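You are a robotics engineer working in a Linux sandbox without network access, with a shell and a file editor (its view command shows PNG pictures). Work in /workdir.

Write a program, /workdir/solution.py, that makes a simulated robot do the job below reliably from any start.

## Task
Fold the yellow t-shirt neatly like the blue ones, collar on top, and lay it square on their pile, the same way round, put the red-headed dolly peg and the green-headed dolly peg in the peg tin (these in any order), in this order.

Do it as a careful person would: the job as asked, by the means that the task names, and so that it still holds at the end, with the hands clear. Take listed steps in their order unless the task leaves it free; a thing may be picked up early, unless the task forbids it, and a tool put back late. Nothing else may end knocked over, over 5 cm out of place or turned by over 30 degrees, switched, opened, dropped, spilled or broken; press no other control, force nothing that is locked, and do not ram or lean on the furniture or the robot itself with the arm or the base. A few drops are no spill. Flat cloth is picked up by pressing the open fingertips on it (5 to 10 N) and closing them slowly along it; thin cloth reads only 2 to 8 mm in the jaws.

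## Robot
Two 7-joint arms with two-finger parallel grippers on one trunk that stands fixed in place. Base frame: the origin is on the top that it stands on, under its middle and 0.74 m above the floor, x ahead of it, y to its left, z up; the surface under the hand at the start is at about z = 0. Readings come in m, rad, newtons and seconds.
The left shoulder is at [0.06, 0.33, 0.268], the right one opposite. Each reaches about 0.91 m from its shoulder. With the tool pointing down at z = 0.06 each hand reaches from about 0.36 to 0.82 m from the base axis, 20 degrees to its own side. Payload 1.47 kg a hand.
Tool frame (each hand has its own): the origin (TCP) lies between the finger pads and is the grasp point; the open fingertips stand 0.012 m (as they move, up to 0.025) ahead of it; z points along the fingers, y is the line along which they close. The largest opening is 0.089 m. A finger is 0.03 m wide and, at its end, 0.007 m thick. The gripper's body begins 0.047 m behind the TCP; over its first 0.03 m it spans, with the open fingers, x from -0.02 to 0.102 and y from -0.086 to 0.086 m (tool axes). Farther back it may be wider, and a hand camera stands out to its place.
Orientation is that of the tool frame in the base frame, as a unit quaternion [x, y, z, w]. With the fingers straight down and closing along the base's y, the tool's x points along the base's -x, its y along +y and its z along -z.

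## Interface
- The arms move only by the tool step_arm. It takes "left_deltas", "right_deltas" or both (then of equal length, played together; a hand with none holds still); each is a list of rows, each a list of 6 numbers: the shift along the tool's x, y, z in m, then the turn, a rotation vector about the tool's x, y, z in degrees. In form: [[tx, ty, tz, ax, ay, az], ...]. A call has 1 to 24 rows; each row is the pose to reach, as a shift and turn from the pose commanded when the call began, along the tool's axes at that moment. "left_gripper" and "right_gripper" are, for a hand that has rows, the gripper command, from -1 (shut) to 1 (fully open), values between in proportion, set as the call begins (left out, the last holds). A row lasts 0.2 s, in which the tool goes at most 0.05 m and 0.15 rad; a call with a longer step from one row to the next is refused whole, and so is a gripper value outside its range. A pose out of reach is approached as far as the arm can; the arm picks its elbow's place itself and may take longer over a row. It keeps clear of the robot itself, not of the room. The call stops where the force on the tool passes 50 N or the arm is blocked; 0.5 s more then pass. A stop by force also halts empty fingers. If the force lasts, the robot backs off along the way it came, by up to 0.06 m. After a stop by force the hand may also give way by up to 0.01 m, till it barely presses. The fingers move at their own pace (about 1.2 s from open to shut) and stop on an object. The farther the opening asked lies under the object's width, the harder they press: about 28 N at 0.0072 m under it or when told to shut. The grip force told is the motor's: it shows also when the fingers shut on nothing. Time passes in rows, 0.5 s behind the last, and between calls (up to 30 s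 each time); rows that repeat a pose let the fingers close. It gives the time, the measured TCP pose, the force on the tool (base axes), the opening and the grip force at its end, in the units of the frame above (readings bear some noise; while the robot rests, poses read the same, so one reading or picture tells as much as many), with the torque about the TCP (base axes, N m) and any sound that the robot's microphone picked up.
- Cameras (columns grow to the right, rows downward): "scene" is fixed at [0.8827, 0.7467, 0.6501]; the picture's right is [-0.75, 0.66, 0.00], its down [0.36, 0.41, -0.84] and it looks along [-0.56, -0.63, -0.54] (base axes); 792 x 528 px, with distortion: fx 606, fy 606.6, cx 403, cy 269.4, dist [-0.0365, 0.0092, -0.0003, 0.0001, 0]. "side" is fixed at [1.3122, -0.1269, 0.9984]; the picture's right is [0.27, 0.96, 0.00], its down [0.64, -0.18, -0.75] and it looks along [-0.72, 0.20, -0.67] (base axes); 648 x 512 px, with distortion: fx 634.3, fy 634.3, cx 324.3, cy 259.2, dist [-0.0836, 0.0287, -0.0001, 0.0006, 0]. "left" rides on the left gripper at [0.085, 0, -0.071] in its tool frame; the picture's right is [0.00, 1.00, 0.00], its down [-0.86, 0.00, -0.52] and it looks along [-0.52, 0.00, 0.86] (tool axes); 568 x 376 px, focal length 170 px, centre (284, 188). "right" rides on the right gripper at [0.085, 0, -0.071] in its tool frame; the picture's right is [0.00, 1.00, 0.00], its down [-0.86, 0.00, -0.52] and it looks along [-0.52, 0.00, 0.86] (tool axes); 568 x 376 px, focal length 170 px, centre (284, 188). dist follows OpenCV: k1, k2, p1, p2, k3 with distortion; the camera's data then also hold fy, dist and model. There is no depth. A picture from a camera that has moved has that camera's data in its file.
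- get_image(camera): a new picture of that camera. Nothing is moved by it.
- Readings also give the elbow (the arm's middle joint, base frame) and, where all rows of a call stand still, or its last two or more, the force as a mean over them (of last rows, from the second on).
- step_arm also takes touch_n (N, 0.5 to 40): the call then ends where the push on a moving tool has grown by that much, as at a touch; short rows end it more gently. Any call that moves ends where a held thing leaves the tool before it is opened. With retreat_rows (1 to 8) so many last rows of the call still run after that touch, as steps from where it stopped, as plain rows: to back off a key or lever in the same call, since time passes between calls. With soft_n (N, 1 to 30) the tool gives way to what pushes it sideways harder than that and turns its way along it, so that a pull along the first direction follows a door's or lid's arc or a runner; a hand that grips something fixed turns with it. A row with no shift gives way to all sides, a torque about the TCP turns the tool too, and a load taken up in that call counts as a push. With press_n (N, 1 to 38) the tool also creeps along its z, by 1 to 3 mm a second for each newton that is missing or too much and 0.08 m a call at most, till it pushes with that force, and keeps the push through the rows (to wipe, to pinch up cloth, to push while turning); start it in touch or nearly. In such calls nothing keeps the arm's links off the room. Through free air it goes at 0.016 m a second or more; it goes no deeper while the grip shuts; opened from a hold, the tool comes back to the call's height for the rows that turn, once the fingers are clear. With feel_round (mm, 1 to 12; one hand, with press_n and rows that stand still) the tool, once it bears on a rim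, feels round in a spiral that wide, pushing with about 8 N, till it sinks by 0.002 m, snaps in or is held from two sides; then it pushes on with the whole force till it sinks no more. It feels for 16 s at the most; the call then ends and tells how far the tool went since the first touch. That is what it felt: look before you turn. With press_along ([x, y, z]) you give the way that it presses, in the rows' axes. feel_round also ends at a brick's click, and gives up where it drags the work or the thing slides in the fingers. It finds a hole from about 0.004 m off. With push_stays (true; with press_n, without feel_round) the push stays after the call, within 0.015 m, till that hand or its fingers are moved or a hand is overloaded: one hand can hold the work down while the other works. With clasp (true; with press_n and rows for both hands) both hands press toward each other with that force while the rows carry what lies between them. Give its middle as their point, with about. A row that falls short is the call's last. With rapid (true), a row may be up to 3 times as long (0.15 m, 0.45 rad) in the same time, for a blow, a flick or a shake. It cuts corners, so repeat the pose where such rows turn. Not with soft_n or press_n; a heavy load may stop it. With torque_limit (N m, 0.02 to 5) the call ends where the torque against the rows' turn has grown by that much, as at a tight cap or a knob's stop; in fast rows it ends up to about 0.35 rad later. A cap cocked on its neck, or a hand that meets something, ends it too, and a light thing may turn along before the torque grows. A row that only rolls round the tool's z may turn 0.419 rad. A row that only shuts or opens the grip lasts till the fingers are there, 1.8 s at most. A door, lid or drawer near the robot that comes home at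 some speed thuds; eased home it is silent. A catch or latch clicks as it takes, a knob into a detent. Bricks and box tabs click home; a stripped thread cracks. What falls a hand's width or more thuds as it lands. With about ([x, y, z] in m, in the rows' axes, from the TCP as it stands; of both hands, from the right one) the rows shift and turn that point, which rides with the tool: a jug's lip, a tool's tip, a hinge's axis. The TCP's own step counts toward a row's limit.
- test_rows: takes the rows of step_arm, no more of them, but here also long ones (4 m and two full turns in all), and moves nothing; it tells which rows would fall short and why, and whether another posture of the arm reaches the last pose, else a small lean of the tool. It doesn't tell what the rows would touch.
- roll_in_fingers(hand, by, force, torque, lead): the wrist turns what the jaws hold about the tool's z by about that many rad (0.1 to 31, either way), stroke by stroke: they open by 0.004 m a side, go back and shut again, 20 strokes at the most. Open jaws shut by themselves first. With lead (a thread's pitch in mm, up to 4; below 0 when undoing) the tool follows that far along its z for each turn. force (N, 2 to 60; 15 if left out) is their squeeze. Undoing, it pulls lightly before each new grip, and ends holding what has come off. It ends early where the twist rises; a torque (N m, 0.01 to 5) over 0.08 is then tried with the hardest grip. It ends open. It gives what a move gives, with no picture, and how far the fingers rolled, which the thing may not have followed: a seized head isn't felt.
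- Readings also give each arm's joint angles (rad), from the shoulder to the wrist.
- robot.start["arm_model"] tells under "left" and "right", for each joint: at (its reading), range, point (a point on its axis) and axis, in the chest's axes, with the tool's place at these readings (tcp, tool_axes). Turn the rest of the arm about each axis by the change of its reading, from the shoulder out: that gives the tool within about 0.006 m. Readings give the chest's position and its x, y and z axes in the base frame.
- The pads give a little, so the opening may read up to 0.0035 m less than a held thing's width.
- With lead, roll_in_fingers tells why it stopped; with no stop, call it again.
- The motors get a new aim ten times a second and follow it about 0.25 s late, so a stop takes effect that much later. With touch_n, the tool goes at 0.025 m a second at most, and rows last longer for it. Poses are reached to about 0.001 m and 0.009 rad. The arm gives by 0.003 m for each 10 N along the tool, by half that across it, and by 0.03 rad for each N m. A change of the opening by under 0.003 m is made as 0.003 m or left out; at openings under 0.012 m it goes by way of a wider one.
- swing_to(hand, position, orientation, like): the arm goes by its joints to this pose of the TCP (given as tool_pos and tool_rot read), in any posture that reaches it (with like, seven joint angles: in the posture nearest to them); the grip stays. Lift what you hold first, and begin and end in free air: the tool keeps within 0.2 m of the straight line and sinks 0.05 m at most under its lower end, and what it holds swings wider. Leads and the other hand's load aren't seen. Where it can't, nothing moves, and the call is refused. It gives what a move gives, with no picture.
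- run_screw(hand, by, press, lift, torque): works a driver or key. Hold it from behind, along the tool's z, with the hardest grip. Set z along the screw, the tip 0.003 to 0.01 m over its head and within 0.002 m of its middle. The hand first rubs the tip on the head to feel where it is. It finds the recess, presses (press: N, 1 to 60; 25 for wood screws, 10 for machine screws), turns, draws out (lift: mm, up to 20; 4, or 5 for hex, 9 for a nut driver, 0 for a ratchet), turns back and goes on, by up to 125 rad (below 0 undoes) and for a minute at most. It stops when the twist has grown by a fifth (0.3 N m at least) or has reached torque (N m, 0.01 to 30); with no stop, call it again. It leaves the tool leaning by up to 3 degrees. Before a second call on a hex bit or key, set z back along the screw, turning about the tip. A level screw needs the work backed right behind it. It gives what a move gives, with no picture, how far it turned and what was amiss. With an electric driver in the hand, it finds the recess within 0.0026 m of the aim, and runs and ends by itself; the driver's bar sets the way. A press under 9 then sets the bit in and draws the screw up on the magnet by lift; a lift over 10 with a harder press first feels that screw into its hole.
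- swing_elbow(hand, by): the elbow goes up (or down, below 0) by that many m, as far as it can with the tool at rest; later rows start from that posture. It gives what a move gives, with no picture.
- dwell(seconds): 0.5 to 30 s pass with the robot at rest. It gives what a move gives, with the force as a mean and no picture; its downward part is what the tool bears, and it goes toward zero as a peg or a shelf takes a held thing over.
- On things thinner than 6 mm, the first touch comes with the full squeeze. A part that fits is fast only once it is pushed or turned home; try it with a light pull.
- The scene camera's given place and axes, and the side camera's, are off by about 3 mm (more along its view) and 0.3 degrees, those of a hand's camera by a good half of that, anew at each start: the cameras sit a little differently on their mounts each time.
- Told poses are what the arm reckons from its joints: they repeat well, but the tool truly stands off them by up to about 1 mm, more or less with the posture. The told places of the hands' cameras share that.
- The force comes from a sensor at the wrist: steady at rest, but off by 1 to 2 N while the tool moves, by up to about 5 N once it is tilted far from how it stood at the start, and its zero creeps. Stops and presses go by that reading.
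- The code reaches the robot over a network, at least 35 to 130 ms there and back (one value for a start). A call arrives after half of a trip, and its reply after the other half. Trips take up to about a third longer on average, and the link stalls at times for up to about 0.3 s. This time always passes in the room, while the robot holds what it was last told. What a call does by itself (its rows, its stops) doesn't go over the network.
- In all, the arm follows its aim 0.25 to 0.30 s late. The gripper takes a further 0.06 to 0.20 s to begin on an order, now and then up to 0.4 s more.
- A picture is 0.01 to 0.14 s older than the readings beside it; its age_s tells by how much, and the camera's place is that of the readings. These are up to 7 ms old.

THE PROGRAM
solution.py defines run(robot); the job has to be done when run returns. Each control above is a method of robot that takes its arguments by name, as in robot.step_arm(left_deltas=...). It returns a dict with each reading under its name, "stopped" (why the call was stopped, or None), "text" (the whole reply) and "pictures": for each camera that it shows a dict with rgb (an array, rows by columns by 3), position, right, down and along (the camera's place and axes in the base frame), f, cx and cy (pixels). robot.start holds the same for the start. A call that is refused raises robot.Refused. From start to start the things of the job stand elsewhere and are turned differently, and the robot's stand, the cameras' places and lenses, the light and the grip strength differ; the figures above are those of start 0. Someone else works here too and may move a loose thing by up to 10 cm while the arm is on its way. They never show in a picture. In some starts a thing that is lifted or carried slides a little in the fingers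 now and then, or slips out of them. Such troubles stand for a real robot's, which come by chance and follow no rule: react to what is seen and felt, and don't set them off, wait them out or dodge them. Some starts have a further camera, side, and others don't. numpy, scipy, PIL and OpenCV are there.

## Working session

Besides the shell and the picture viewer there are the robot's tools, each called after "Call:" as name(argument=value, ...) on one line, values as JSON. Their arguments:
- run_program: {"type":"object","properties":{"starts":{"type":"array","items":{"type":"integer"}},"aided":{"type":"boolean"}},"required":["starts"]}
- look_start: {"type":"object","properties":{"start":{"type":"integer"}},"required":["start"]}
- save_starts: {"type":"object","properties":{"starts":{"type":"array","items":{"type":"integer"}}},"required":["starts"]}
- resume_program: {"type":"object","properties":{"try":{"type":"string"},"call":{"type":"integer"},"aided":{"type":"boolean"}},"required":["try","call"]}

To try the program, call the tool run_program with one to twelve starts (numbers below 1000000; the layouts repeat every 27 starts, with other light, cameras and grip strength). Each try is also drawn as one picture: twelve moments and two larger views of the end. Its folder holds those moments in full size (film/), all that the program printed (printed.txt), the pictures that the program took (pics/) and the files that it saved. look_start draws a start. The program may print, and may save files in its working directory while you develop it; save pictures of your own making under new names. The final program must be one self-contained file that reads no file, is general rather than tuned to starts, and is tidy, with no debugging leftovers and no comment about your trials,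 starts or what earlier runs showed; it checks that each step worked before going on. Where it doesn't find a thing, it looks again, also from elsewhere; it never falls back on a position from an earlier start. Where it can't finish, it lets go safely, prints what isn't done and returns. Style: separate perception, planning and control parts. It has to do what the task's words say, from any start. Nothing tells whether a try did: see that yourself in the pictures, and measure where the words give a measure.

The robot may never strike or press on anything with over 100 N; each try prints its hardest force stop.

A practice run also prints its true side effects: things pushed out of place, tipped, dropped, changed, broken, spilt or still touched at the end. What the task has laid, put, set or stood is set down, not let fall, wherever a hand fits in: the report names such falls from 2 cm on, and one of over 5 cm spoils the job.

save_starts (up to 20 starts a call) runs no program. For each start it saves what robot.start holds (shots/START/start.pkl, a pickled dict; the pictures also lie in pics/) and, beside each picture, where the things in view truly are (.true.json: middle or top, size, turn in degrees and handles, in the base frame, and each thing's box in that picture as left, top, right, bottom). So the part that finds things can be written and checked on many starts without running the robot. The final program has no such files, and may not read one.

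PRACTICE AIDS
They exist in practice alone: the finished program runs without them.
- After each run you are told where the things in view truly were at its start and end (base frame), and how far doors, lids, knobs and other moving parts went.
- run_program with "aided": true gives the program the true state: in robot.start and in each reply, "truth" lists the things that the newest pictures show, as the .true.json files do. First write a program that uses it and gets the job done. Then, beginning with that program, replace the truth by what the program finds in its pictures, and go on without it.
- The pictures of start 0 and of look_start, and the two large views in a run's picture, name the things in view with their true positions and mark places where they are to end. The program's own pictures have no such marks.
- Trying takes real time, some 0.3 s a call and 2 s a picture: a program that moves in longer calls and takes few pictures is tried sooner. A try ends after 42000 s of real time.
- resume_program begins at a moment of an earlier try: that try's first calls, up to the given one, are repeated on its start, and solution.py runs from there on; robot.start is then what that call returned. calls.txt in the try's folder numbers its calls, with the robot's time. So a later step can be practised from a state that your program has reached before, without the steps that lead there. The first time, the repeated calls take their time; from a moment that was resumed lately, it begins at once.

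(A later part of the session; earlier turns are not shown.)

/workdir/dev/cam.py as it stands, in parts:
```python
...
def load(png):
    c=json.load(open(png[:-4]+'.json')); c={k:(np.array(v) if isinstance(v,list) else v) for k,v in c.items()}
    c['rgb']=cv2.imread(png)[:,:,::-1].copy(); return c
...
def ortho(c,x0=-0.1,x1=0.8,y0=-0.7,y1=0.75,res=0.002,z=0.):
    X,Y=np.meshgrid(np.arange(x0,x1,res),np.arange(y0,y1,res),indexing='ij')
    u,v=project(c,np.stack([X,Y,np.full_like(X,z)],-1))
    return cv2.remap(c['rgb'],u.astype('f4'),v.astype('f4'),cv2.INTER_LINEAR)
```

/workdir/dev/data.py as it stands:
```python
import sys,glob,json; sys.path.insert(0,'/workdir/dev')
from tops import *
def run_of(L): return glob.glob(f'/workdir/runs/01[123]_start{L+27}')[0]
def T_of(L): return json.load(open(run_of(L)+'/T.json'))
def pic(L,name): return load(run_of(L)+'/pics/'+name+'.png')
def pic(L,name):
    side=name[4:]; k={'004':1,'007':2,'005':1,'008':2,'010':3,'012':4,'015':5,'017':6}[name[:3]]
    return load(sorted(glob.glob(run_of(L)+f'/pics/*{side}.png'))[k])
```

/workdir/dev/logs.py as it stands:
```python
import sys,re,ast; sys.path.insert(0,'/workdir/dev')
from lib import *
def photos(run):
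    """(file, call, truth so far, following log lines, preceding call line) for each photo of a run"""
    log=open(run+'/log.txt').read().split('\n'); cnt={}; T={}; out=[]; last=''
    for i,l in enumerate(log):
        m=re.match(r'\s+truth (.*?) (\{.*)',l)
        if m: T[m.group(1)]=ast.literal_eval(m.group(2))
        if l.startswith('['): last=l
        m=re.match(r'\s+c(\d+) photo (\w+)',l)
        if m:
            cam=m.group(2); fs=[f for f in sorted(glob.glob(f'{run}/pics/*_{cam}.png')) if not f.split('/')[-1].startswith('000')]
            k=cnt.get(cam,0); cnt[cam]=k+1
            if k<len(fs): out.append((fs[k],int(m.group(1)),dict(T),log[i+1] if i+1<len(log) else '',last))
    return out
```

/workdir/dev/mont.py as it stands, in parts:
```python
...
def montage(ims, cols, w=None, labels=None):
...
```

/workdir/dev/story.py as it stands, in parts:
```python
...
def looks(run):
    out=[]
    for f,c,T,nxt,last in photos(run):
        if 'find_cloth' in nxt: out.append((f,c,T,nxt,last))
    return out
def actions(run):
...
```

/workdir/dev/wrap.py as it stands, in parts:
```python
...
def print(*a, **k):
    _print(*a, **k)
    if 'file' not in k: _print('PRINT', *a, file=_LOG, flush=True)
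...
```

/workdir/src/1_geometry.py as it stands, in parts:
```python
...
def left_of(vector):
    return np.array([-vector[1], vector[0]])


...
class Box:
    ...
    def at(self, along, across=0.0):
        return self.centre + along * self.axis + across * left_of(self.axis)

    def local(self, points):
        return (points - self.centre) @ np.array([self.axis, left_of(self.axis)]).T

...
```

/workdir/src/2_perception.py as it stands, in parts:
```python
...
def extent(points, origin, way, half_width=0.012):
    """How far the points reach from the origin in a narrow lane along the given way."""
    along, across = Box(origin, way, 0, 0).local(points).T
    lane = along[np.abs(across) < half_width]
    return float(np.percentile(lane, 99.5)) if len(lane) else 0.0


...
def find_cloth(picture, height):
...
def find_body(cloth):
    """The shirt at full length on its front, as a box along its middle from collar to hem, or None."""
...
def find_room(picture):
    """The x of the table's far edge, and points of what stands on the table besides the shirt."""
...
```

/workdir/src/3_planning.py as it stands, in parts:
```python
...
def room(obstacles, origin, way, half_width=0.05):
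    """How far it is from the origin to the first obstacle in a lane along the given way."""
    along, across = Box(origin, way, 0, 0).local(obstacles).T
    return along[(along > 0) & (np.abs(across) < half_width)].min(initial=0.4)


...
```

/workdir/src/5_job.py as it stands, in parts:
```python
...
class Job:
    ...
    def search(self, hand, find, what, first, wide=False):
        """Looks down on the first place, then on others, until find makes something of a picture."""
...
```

View /workdir/tmp/a.png

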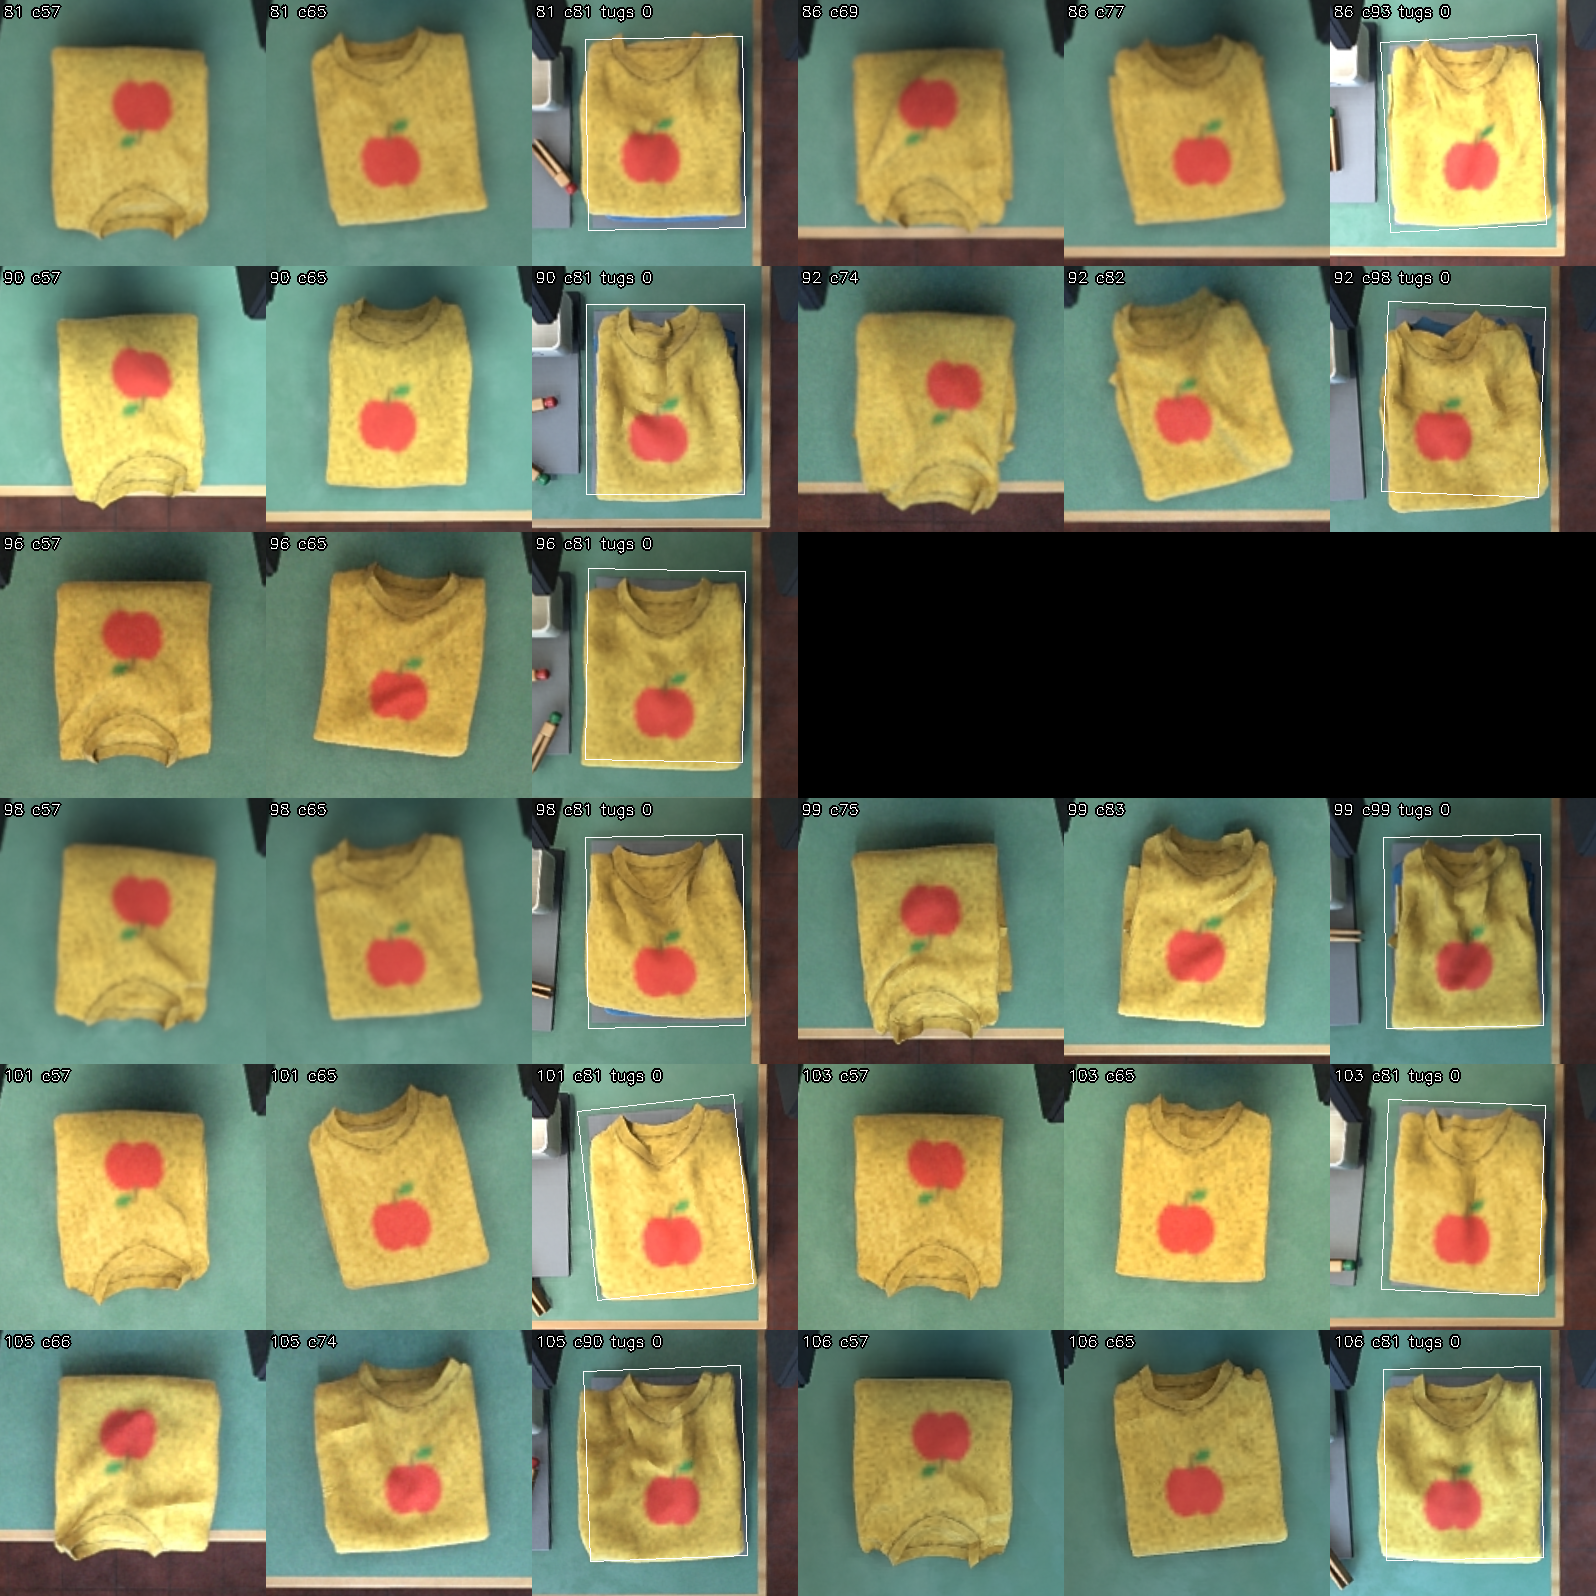

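```bash
cd /workdir && cat dev/story.py dev/strips.py && python3 dev/story.py 020 7 97 92 99 105
```

```text
import sys,re; sys.path.insert(0,'/workdir/dev')
from logs import *
def looks(run):
    out=[]
    for f,c,T,nxt,last in photos(run):
        if 'find_cloth' in nxt: out.append((f,c,T,nxt,last))
    return out
def actions(run):
    seq=[]
    for l in open(run+'/log.txt'):
        m=re.match(r'\[\d+s t=([\d.]+) c(\d+)\] (\S+)',l)
        if m:
            w=[x for x in m.group(3).split('/') if x in ('drag_heap','stretch_by_sleeves','smooth_hem','lay_by_hem','fold','fold_in_half','bring_to_pile','spin','tug','let_go','do_pegs')]
            if w and (not seq or seq[-1][0]!=w[-1] or seq[-1][2]): seq.append([w[-1],int(m.group(2)),False])
            if not w and seq: seq[-1][2]=True
            if w and w[0]=='do_pegs': break
    return seq
def top_of(f,T,px=200,size=0.6):
    c=load(f); t=T['yellow t-shirt']['centre']; z=0.06 if t[2]>0.045 else 0.005
    return ortho(c,max(0.04,t[0]-size/2),max(0.04,t[0]-size/2)+size,t[1]-size/2,t[1]+size/2,res=size/px,z=z)[:px,:px,::-1].copy()
if __name__=='__main__':
    runs=sorted(glob.glob(f'/workdir/runs/{sys.argv[1]}_*'),key=lambda r:int(r.split('start')[1]))
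    if sys.argv[3:]: runs=[r for r in runs if r.split('start')[1] in sys.argv[3:]]
    N=int(sys.argv[2]); ims=[];lab=[]
    for run in runs:
        A=actions(run); n=run.split('start')[1]
        print(n,' '.join(f'{a[:9]}@{c}' for a,c,_ in A))
        L=[x for x in looks(run) if x[1]>A[0][1]][:N]
        for f,c,T,nxt,last in L:
            ims.append(top_of(f,T,1600//N)); lab.append(f'{n} c{c} '+[a for a,k,_ in A if k<c][-1][:9])
        ims+=[None]*(N-len(L)); lab+=['']*(N-len(L))
    cv2.imwrite('/workdir/tmp/a.png',montage(ims,N,None,lab))
"""strips.py RUN: views before/after side folds"""
import sys; sys.path.insert(0,'/workdir/dev')
from story import *
runs=sorted(glob.glob(f'/workdir/runs/{sys.argv[1]}_*'),key=lambda r:int(r.split('start')[1]))
if sys.argv[3:]: runs=[r for r in runs if r.split('start')[1] in sys.argv[3:]]
ims=[];lab=[]
for run in runs:
    A=actions(run); n=run.split('start')[1]; L=looks(run)
    ch=[c for a,c,_ in A if a=='fold_in_half']
    if not ch: continue
    pre=[x for x in L if x[1]<ch[0]]; post=[x for x in L if x[1]>ch[0]]
    for k in map(int,sys.argv[2].split(',')):
        f,c,T,nxt,last=(pre[k] if k<0 else post[k])
        t=T['yellow t-shirt']['centre']; y=t[1]
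        im=ortho(load(f),0.08,0.62,y-0.2,y+0.2,res=0.0015,z=0.006)[:,:,::-1].copy()
        ims.append(im); lab.append(f'{n} c{c}')
cv2.imwrite('/workdir/tmp/a.png',montage(ims,6,None,lab))
92 drag_heap@10 stretch_b@19 lay_by_he@31 fold@43 fold@51 fold@59 fold_in_h@67 spin@75 bring_to_@83 do_pegs@99
97 stretch_b@10 lay_by_he@22 fold@34 fold@42 fold@50 fold@58 let_go@66 do_pegs@67
99 drag_heap@10 drag_heap@19 stretch_b@28 lay_by_he@40 fold@52 fold@60 fold_in_h@68 spin@76 bring_to_@84 do_pegs@100
105 drag_heap@10 stretch_b@19 lay_by_he@31 fold@43 fold@51 fold_in_h@59 spin@67 bring_to_@75 do_pegs@91
```

View /workdir/tmp/a.png

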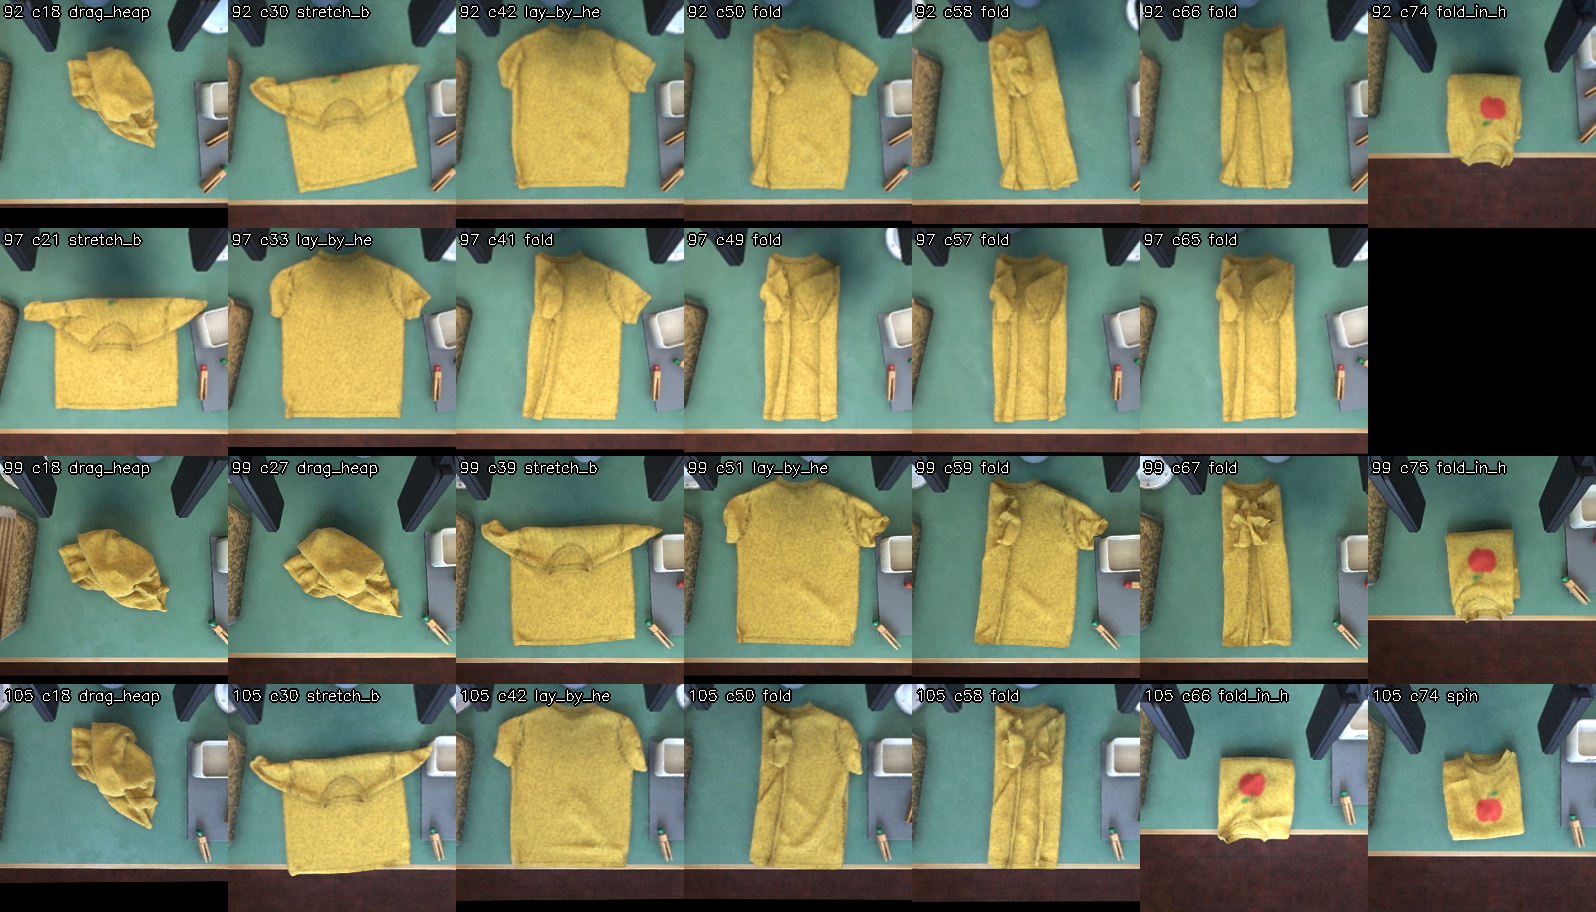

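```bash
cd /workdir && sed -i 's/    if not ch: continue/    ch=ch or [999]/' dev/strips.py && python3 dev/strips.py 020 -3,-2,-1 81 86 90 96 98 101 103 106 && grep -n "c3[3-9]\]\|c4[0-9]\]\|c5[0-9]\]" runs/020_start97/log.txt | cut -c1-330
```

```text
58:[2121s t=62.8 c34] fold_side/fold/pinch/press l:[ 0.491 -0.102  0.028] F[-0.4  0.2  0.4] w30.0 q[0.5 0.8 0.4] r:[ 0.202 -0.131  0.032] F[ 0.  -0.8  0.7] w29.6 q[ 1.2 -0.2 -0.2] 
59:[2167s t=64.1 c35] fold_side/fold/pinch/press/stay l:[ 0.492 -0.102  0.028] F[-1.8  0.9  7.1] w30.0 q[0.5 0.8 0.4] r:[ 0.203 -0.131  0.03 ] F[ 0.  -0.6  5.9] w29.6 q[ 1.2 -0.2 -0.2] 
60:[2272s t=66.3 c36] fold_side/fold/pinch/stay l:[ 0.493 -0.103  0.028] F[-1.5  1.1  7.4] w3.6 q[0.5 0.8 0.4] r:[ 0.203 -0.13   0.03 ] F[ 0.9 -1.3  7.7] w4.4 q[ 1.2 -0.2 -0.2] 
61:[2386s t=68.7 c37] fold_side/fold/f/carry_cloth l:[ 0.493 -0.035  0.04 ] F[-1.4  0.5  1.1] w3.6 q[0.4 0.6 0.4] r:[ 0.2   -0.008  0.042] F[ 1.7 -1.1  1.3] w4.4 q[ 1.3  0.1 -0.1] 
64:[2498s t=71.9 c39] fold_side/fold/release l:[ 0.492 -0.005  0.129] F[-0.4  0.1 -0.1] w34.4 q[0.3 0.4 0.4] r:[0.2   0.021 0.131] F[-0.3 -0.5  0. ] w34.4 q[ 1.3 -0.1 -0.1] 
65:[2505s t=74.3 c40] fold_side/look_at_cloth/search/look_from l:[0.35  0.356 0.27 ] F[-0.2  0.  -0.1] w88.8 q[-0.1 -0.7 -0. ] r:[0.283 0.056 0.358] F[-0.3 -0.4  0.4] w88.8 q[ 1.2 -0.2  0. ] 
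69:[2547s t=77.8 c42] fold_side/fold/pinch/press l:[0.218 0.253 0.033] F[ 0.1 -0.2 -0.2] w29.6 q[ 0.2 -0.5  0.3] r:[0.5   0.173 0.032] F[ 0.2 -0.2  0.2] w29.6 q[ 0.9  0.9 -0.1] 
70:[2579s t=79.0 c43] fold_side/fold/pinch/press/stay l:[0.218 0.252 0.028] F[-1.8 -1.6 10.8] w30.4 q[ 0.2 -0.4  0.3] r:[0.501 0.173 0.027] F[-0.8 -0.9  6.4] w30.0 q[ 0.9  0.9 -0.1] 
71:[2769s t=84.7 c44] fold_side/fold/pinch/stay l:[0.219 0.252 0.029] F[ 0.3 -0.6 11.1] w3.2 q[ 0.2 -0.4  0.3] r:[0.501 0.173 0.027] F[-0.6 -0.7  5.1] w2.3 q[ 0.9  0.9 -0.1] 
72:[2886s t=87.9 c45] fold_side/fold/f/carry_cloth l:[0.211 0.038 0.04 ] F[ 0.2 -0.2 -0.1] w2.7 q[0.3 0.  0.7] r:[0.499 0.108 0.039] F[ 0.  -0.3  0.2] w2.3 q[ 0.9  0.7 -0.1] 
75:[2982s t=91.0 c47] fold_side/fold/release l:[0.21  0.008 0.129] F[ 0.1 -0.3 -0.6] w34.9 q[ 0.3 -0.2  0.7] r:[0.497 0.078 0.129] F[ 0.  -0.3  0.3] w34.4 q[ 0.8  0.5 -0.1] 
76:[3000s t=93.5 c48] fold_side/look_at_cloth/search/look_from l:[0.351 0.403 0.27 ] F[-0.3  0.   0. ] w88.8 q[-0.1 -0.6 -0.2] r:[0.289 0.102 0.358] F[ 0.3 -0.1  0.2] w88.8 q[ 1.1 -0.1  0.1] 
80:[3054s t=96.9 c50] fold_side/fold/pinch/press l:[0.21  0.132 0.031] F[-0.5  0.1  0.5] w29.6 q[ 0.3 -0.4  0.8] r:[0.498 0.128 0.032] F[ 0.1 -0.3  0.4] w30.0 q[ 0.9  0.8 -0.1] 
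81:[3097s t=98.1 c51] fold_side/fold/pinch/press/stay l:[0.211 0.13  0.029] F[-1.4  0.1  5.6] w30.0 q[ 0.3 -0.3  0.8] r:[0.499 0.13  0.029] F[-0.9 -2.   6.5] w30.4 q[ 0.9  0.8 -0.1] 
82:[3159s t=99.7 c52] fold_side/fold/pinch/stay l:[0.211 0.13  0.029] F[-0.1 -0.1  7.2] w4.0 q[ 0.3 -0.3  0.8] r:[0.499 0.13  0.029] F[-0.5 -1.5  6.3] w2.3 q[ 0.9  0.8 -0.1] 
83:[3225s t=101.4 c53] fold_side/fold/f/carry_cloth l:[0.208 0.129 0.041] F[ 0.1  0.  -0.1] w4.0 q[ 0.3 -0.4  0.8] r:[0.496 0.134 0.039] F[-0.5 -0.4  0.3] w2.3 q[ 0.9  0.8 -0.1] 
86:[3312s t=104.5 c55] fold_side/fold/release l:[0.209 0.099 0.131] F[-0.1  0.1  0.2] w34.9 q[ 0.4 -0.7  0.7] r:[0.497 0.104 0.129] F[-0.5 -0.2  0.2] w35.3 q[ 0.8  0.6 -0.1] 
87:[3317s t=106.6 c56] fold_side/look_at_cloth/search/look_from l:[0.351 0.344 0.27 ] F[-0.4  0.1  0. ] w88.8 q[-0.  -0.6 -0. ] r:[0.292 0.043 0.359] F[ 0.  -0.4  0.1] w88.8 q[ 1.1 -0.2  0.1] 
91:[3364s t=110.1 c58] fold_side/fold/pinch/press l:[0.206 0.137 0.031] F[-0.2  0.2  0.4] w29.6 q[ 0.4 -0.4  0.7] r:[0.497 0.134 0.033] F[-0.1 -0.2  0.2] w30.0 q[ 0.8  0.8 -0. ] 
92:[3401s t=111.3 c59] fold_side/fold/pinch/press/stay l:[0.208 0.135 0.028] F[-2.  -0.2  6.5] w30.0 q[ 0.4 -0.3  0.7] r:[0.498 0.134 0.029] F[-0.8 -1.8  5.9] w30.0 q[ 0.8  0.8 -0. ] 
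```

View /workdir/tmp/a.png

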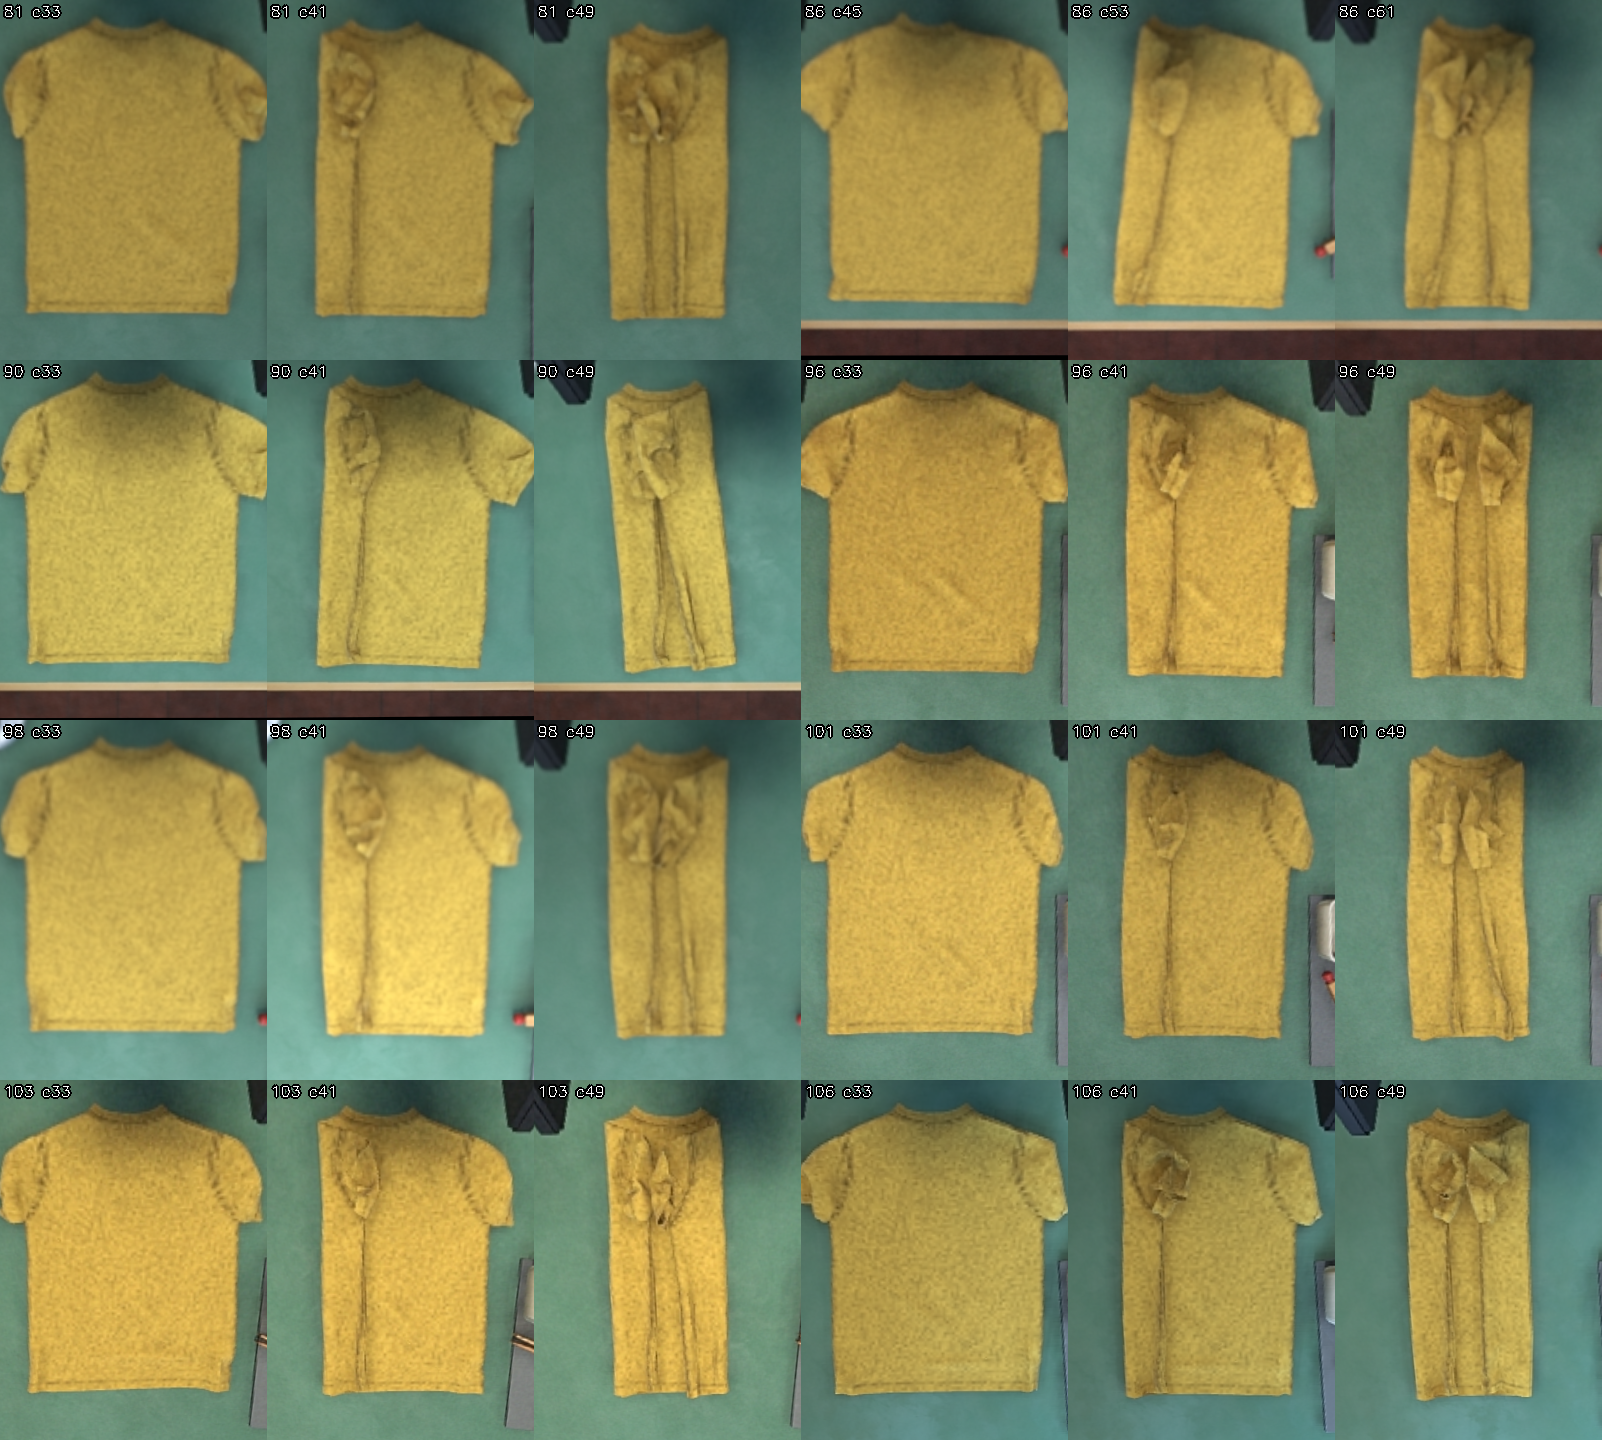

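```bash
cd /workdir && cat dev/sidegrips.py dev/lib.py dev/logs.py | head -120
```

```text
import sys; sys.path.insert(0,'/workdir/dev')
from story import *
runs=sorted(glob.glob(f'/workdir/runs/{sys.argv[1]}_*'),key=lambda r:int(r.split('start')[1]))
for run in runs:
    A=actions(run); n=run.split('start')[1]; L=looks(run); P=photos(run)
    end,obs=find_room(load([p for p in P if p[0].endswith('right.png')][0][0]))
    log=open(run+'/log.txt').read().split('\n')
    for k,c in enumerate([c for a,c,_ in A if a=='fold']):
        f=[x for x in L if x[1]<c][-1][0]; cl=find_cloth(load(f),0.005); b=find_body(cl)
        line=[l for l in log if re.search(r' c(%d|%d) |c(%d|%d)\]'%(c+2,c+3,c+2,c+3),l) and 'pinch/stay' in l][0]
        v=[np.array(s.split(),float) for s in re.findall(r'[lr]:\[([^\]]*)\]',line)]; w=re.findall(r' w([\d.]+)',line)
        loc=b.local(np.array(v)[:,:2]); side=int(np.sign(loc[0,1])); out=side*left_of(b.axis)
        s=f'{n} side {side:2d} yc {b.centre[1]:.3f} '
        for q,ww in sorted(zip(loc.tolist(),w)):
            m=b.at(q[0]); s+=f'| x {m[0]:.3f} ext {extent(cl.points,m,out):.3f} grip {abs(q[1]):.3f} room {room(obs,m,out):.3f} w{ww} '
        print(s)
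import sys,time,glob; sys.path.insert(0,'/workdir/dev')
from data import *
VARIANT={'depth':0.022,'turn':-90,'opening':0.03}
exec(''.join(open(f).read() for f in sorted(glob.glob('/workdir/src/[1-5]_*.py'))))
import sys,re,ast; sys.path.insert(0,'/workdir/dev')
from lib import *
def photos(run):
    """(file, call, truth so far, following log lines, preceding call line) for each photo of a run"""
    log=open(run+'/log.txt').read().split('\n'); cnt={}; T={}; out=[]; last=''
    for i,l in enumerate(log):
        m=re.match(r'\s+truth (.*?) (\{.*)',l)
        if m: T[m.group(1)]=ast.literal_eval(m.group(2))
        if l.startswith('['): last=l
        m=re.match(r'\s+c(\d+) photo (\w+)',l)
        if m:
            cam=m.group(2); fs=[f for f in sorted(glob.glob(f'{run}/pics/*_{cam}.png')) if not f.split('/')[-1].startswith('000')]
            k=cnt.get(cam,0); cnt[cam]=k+1
            if k<len(fs): out.append((fs[k],int(m.group(1)),dict(T),log[i+1] if i+1<len(log) else '',last))
    return out
```

```bash
cd /workdir && cat > dev/sidefolds.py <<'EOF'
"""sidefolds.py RUN [starts]: per side fold the grips, ends, and resulting fold line relative to the body before it"""
import sys; sys.path.insert(0,'/workdir/dev')
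from story import *
runs=sorted(glob.glob(f'/workdir/runs/{sys.argv[1]}_*'),key=lambda r:int(r.split('start')[1]))
if sys.argv[2:]: runs=[r for r in runs if r.split('start')[1] in sys.argv[2:]]
ims=[];lab=[]
for run in runs:
    A=actions(run); n=run.split('start')[1]; L=looks(run); P=photos(run)
    end,obs=find_room(load([p for p in P if p[0].endswith('right.png')][0][0]))
    log=open(run+'/log.txt').read().split('\n')
    for k,c in enumerate([c for a,c,_ in A if a=='fold'][:2]):
        f=[x for x in L if x[1]<c][-1][0]; cl=find_cloth(load(f),0.005); b=find_body(cl)
        f2=[x for x in L if x[1]>c][0][0]; cl2=find_cloth(load(f2),0.005); b2=find_body(cl2)
        def pos(key):
            line=[l for l in log if re.search(r'c(%d|%d|%d)\]'%(c+2,c+3,c+4),l) and key in l][0]
            return np.array([np.array(s.split(),float) for s in re.findall(r'[lr]:\[([^\]]*)\]',line)])[:,:2]
        g,e=pos('pinch/stay'),pos('carry_cloth')
        side=int(np.sign(b.local(g)[0,1])); out=side*left_of(b.axis); o=np.argsort(g[:,0]); g,e=g[o],e[o]
        s=f'{n} {side:2d} '
        for gi,ei in zip(g,e):
            q=b.local(gi); m=b.at(q[0])
            s+=f'| ext {extent(cl.points,m,out):.3f} room {room(obs,m,out):.3f} grip {abs(q[1]):.3f} end {side*b.local(ei)[1]:.3f} -> line {extent(cl2.points,m,out):.3f} other {extent(cl2.points,m,-out)-extent(cl.points,m,-out):+.3f} '
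        s+=f'| collar moved {-side*b.local(b2.at(-b2.length/2))[1]:+.3f}' if b2 else ''
        print(s)
        for ff,bb in ((f,b),(f2,b2)):
            y=b.centre[1]; res=0.0014
            im=ortho(load(ff),0.07,0.60,y-0.28,y+0.28,res=res,z=0.006)[:,:,::-1].copy()
            px=lambda p:(int((p[1]-y+0.28)/res),int((p[0]-0.07)/res))
            for p in g: cv2.circle(im,px(p),4,(0,0,255),-1)
            for p in e: cv2.circle(im,px(p),4,(255,0,0),-1)
            cv2.line(im,px(b.at(-0.22)),px(b.at(0.22)),(255,255,255),1)
            if bb: cv2.line(im,px(bb.at(-0.22)),px(bb.at(0.22)),(0,0,0),1)
            ims.append(im); lab.append(f'{n} c{c}')
if sys.argv[2:]: cv2.imwrite('/workdir/tmp/a.png',montage(ims,4,None,lab))
EOF
python3 dev/sidefolds.py 020; python3 dev/sidefolds.py 020 97 92 90 99 >/dev/null
```

```text
81 -1 | ext 0.183 room 0.400 grip 0.171 end 0.033 -> line 0.099 other -0.003 | ext 0.149 room 0.274 grip 0.139 end 0.064 -> line 0.101 other -0.002 | collar moved -0.002
81  1 | ext 0.219 room 0.400 grip 0.203 end -0.019 -> line 0.081 other -0.000 | ext 0.158 room 0.234 grip 0.149 end 0.035 -> line 0.081 other -0.010 | collar moved +0.002
86 -1 | ext 0.200 room 0.233 grip 0.177 end 0.020 -> line 0.060 other -0.003 | ext 0.130 room 0.253 grip 0.119 end 0.082 -> line 0.084 other -0.002 | collar moved +0.008
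86  1 | ext 0.204 room 0.238 grip 0.191 end 0.028 -> line 0.099 other +0.000 | ext 0.163 room 0.211 grip 0.153 end 0.067 -> line 0.104 other -0.008 | collar moved -0.000
90 -1 | ext 0.182 room 0.269 grip 0.168 end 0.036 -> line 0.084 other -0.004 | ext 0.150 room 0.269 grip 0.140 end 0.066 -> line 0.100 other -0.005 | collar moved +0.004
90  1 | ext 0.234 room 0.242 grip 0.214 end -0.011 -> line 0.045 other +0.028 | ext 0.153 room 0.247 grip 0.143 end 0.058 -> line 0.083 other -0.010 | collar moved +0.034
92 -1 | ext 0.176 room 0.252 grip 0.161 end 0.045 -> line 0.094 other -0.001 | ext 0.132 room 0.280 grip 0.123 end 0.082 -> line 0.094 other -0.006 | collar moved +0.000
92  1 | ext 0.225 room 0.239 grip 0.202 end -0.026 -> line 0.043 other +0.030 | ext 0.147 room 0.248 grip 0.136 end 0.043 -> line 0.099 other -0.006 | collar moved +0.036
96 -1 | ext 0.210 room 0.400 grip 0.194 end 0.009 -> line 0.093 other -0.006 | ext 0.161 room 0.351 grip 0.149 end 0.053 -> line 0.093 other -0.006 | collar moved -0.005
96  1 | ext 0.185 room 0.400 grip 0.173 end 0.040 -> line 0.099 other -0.006 | ext 0.155 room 0.207 grip 0.143 end 0.068 -> line 0.102 other -0.010 | collar moved -0.007
97 -1 | ext 0.184 room 0.234 grip 0.164 end 0.042 -> line 0.066 other +0.002 | ext 0.148 room 0.272 grip 0.137 end 0.069 -> line 0.092 other -0.006 | collar moved +0.000
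97  1 | ext 0.233 room 0.230 grip 0.219 end 0.005 -> line 0.109 other +0.026 | ext 0.154 room 0.251 grip 0.145 end 0.080 -> line 0.112 other -0.014 | collar moved +0.004
98 -1 | ext 0.193 room 0.400 grip 0.179 end 0.024 -> line 0.099 other -0.006 | ext 0.157 room 0.265 grip 0.145 end 0.058 -> line 0.095 other -0.008 | collar moved -0.006
98  1 | ext 0.185 room 0.400 grip 0.174 end 0.020 -> line 0.084 other -0.002 | ext 0.147 room 0.196 grip 0.137 end 0.053 -> line 0.085 other -0.008 | collar moved +0.000
99 -1 | ext 0.192 room 0.250 grip 0.171 end 0.030 -> line 0.072 other -0.002 | ext 0.148 room 0.272 grip 0.138 end 0.065 -> line 0.097 other -0.004 | collar moved -0.002
99  1 | ext 0.242 room 0.218 grip 0.199 end 0.029 -> line 0.068 other +0.022 | ext 0.166 room 0.225 grip 0.155 end 0.067 -> line 0.107 other -0.014 | collar moved +0.028
101 -1 | ext 0.195 room 0.400 grip 0.182 end 0.023 -> line 0.093 other -0.006 | ext 0.161 room 0.319 grip 0.149 end 0.055 -> line 0.097 other -0.008 | collar moved -0.007
101  1 | ext 0.180 room 0.400 grip 0.167 end 0.032 -> line 0.086 other -0.004 | ext 0.140 room 0.194 grip 0.129 end 0.069 -> line 0.092 other -0.010 | collar moved -0.003
103 -1 | ext 0.190 room 0.400 grip 0.178 end 0.028 -> line 0.092 other -0.006 | ext 0.153 room 0.306 grip 0.141 end 0.063 -> line 0.097 other -0.006 | collar moved -0.005
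103  1 | ext 0.195 room 0.400 grip 0.183 end 0.024 -> line 0.085 other -0.002 | ext 0.151 room 0.196 grip 0.141 end 0.067 -> line 0.089 other -0.008 | collar moved -0.008
105 -1 | ext 0.191 room 0.255 grip 0.171 end 0.034 -> line 0.073 other -0.003 | ext 0.154 room 0.284 grip 0.146 end 0.062 -> line 0.100 other -0.006 | collar moved -0.001
105  1 | ext 0.187 room 0.216 grip 0.175 end 0.055 -> line 0.108 other +0.002 | ext 0.160 room 0.234 grip 0.151 end 0.079 -> line 0.111 other -0.011 | collar moved +0.001
106 -1 | ext 0.204 room 0.400 grip 0.192 end 0.012 -> line 0.098 other -0.006 | ext 0.151 room 0.283 grip 0.140 end 0.065 -> line 0.099 other -0.004 | collar moved -0.003
106  1 | ext 0.190 room 0.400 grip 0.179 end 0.014 -> line 0.090 other -0.002 | ext 0.158 room 0.206 grip 0.147 end 0.045 -> line 0.094 other -0.010 | collar moved -0.002
```

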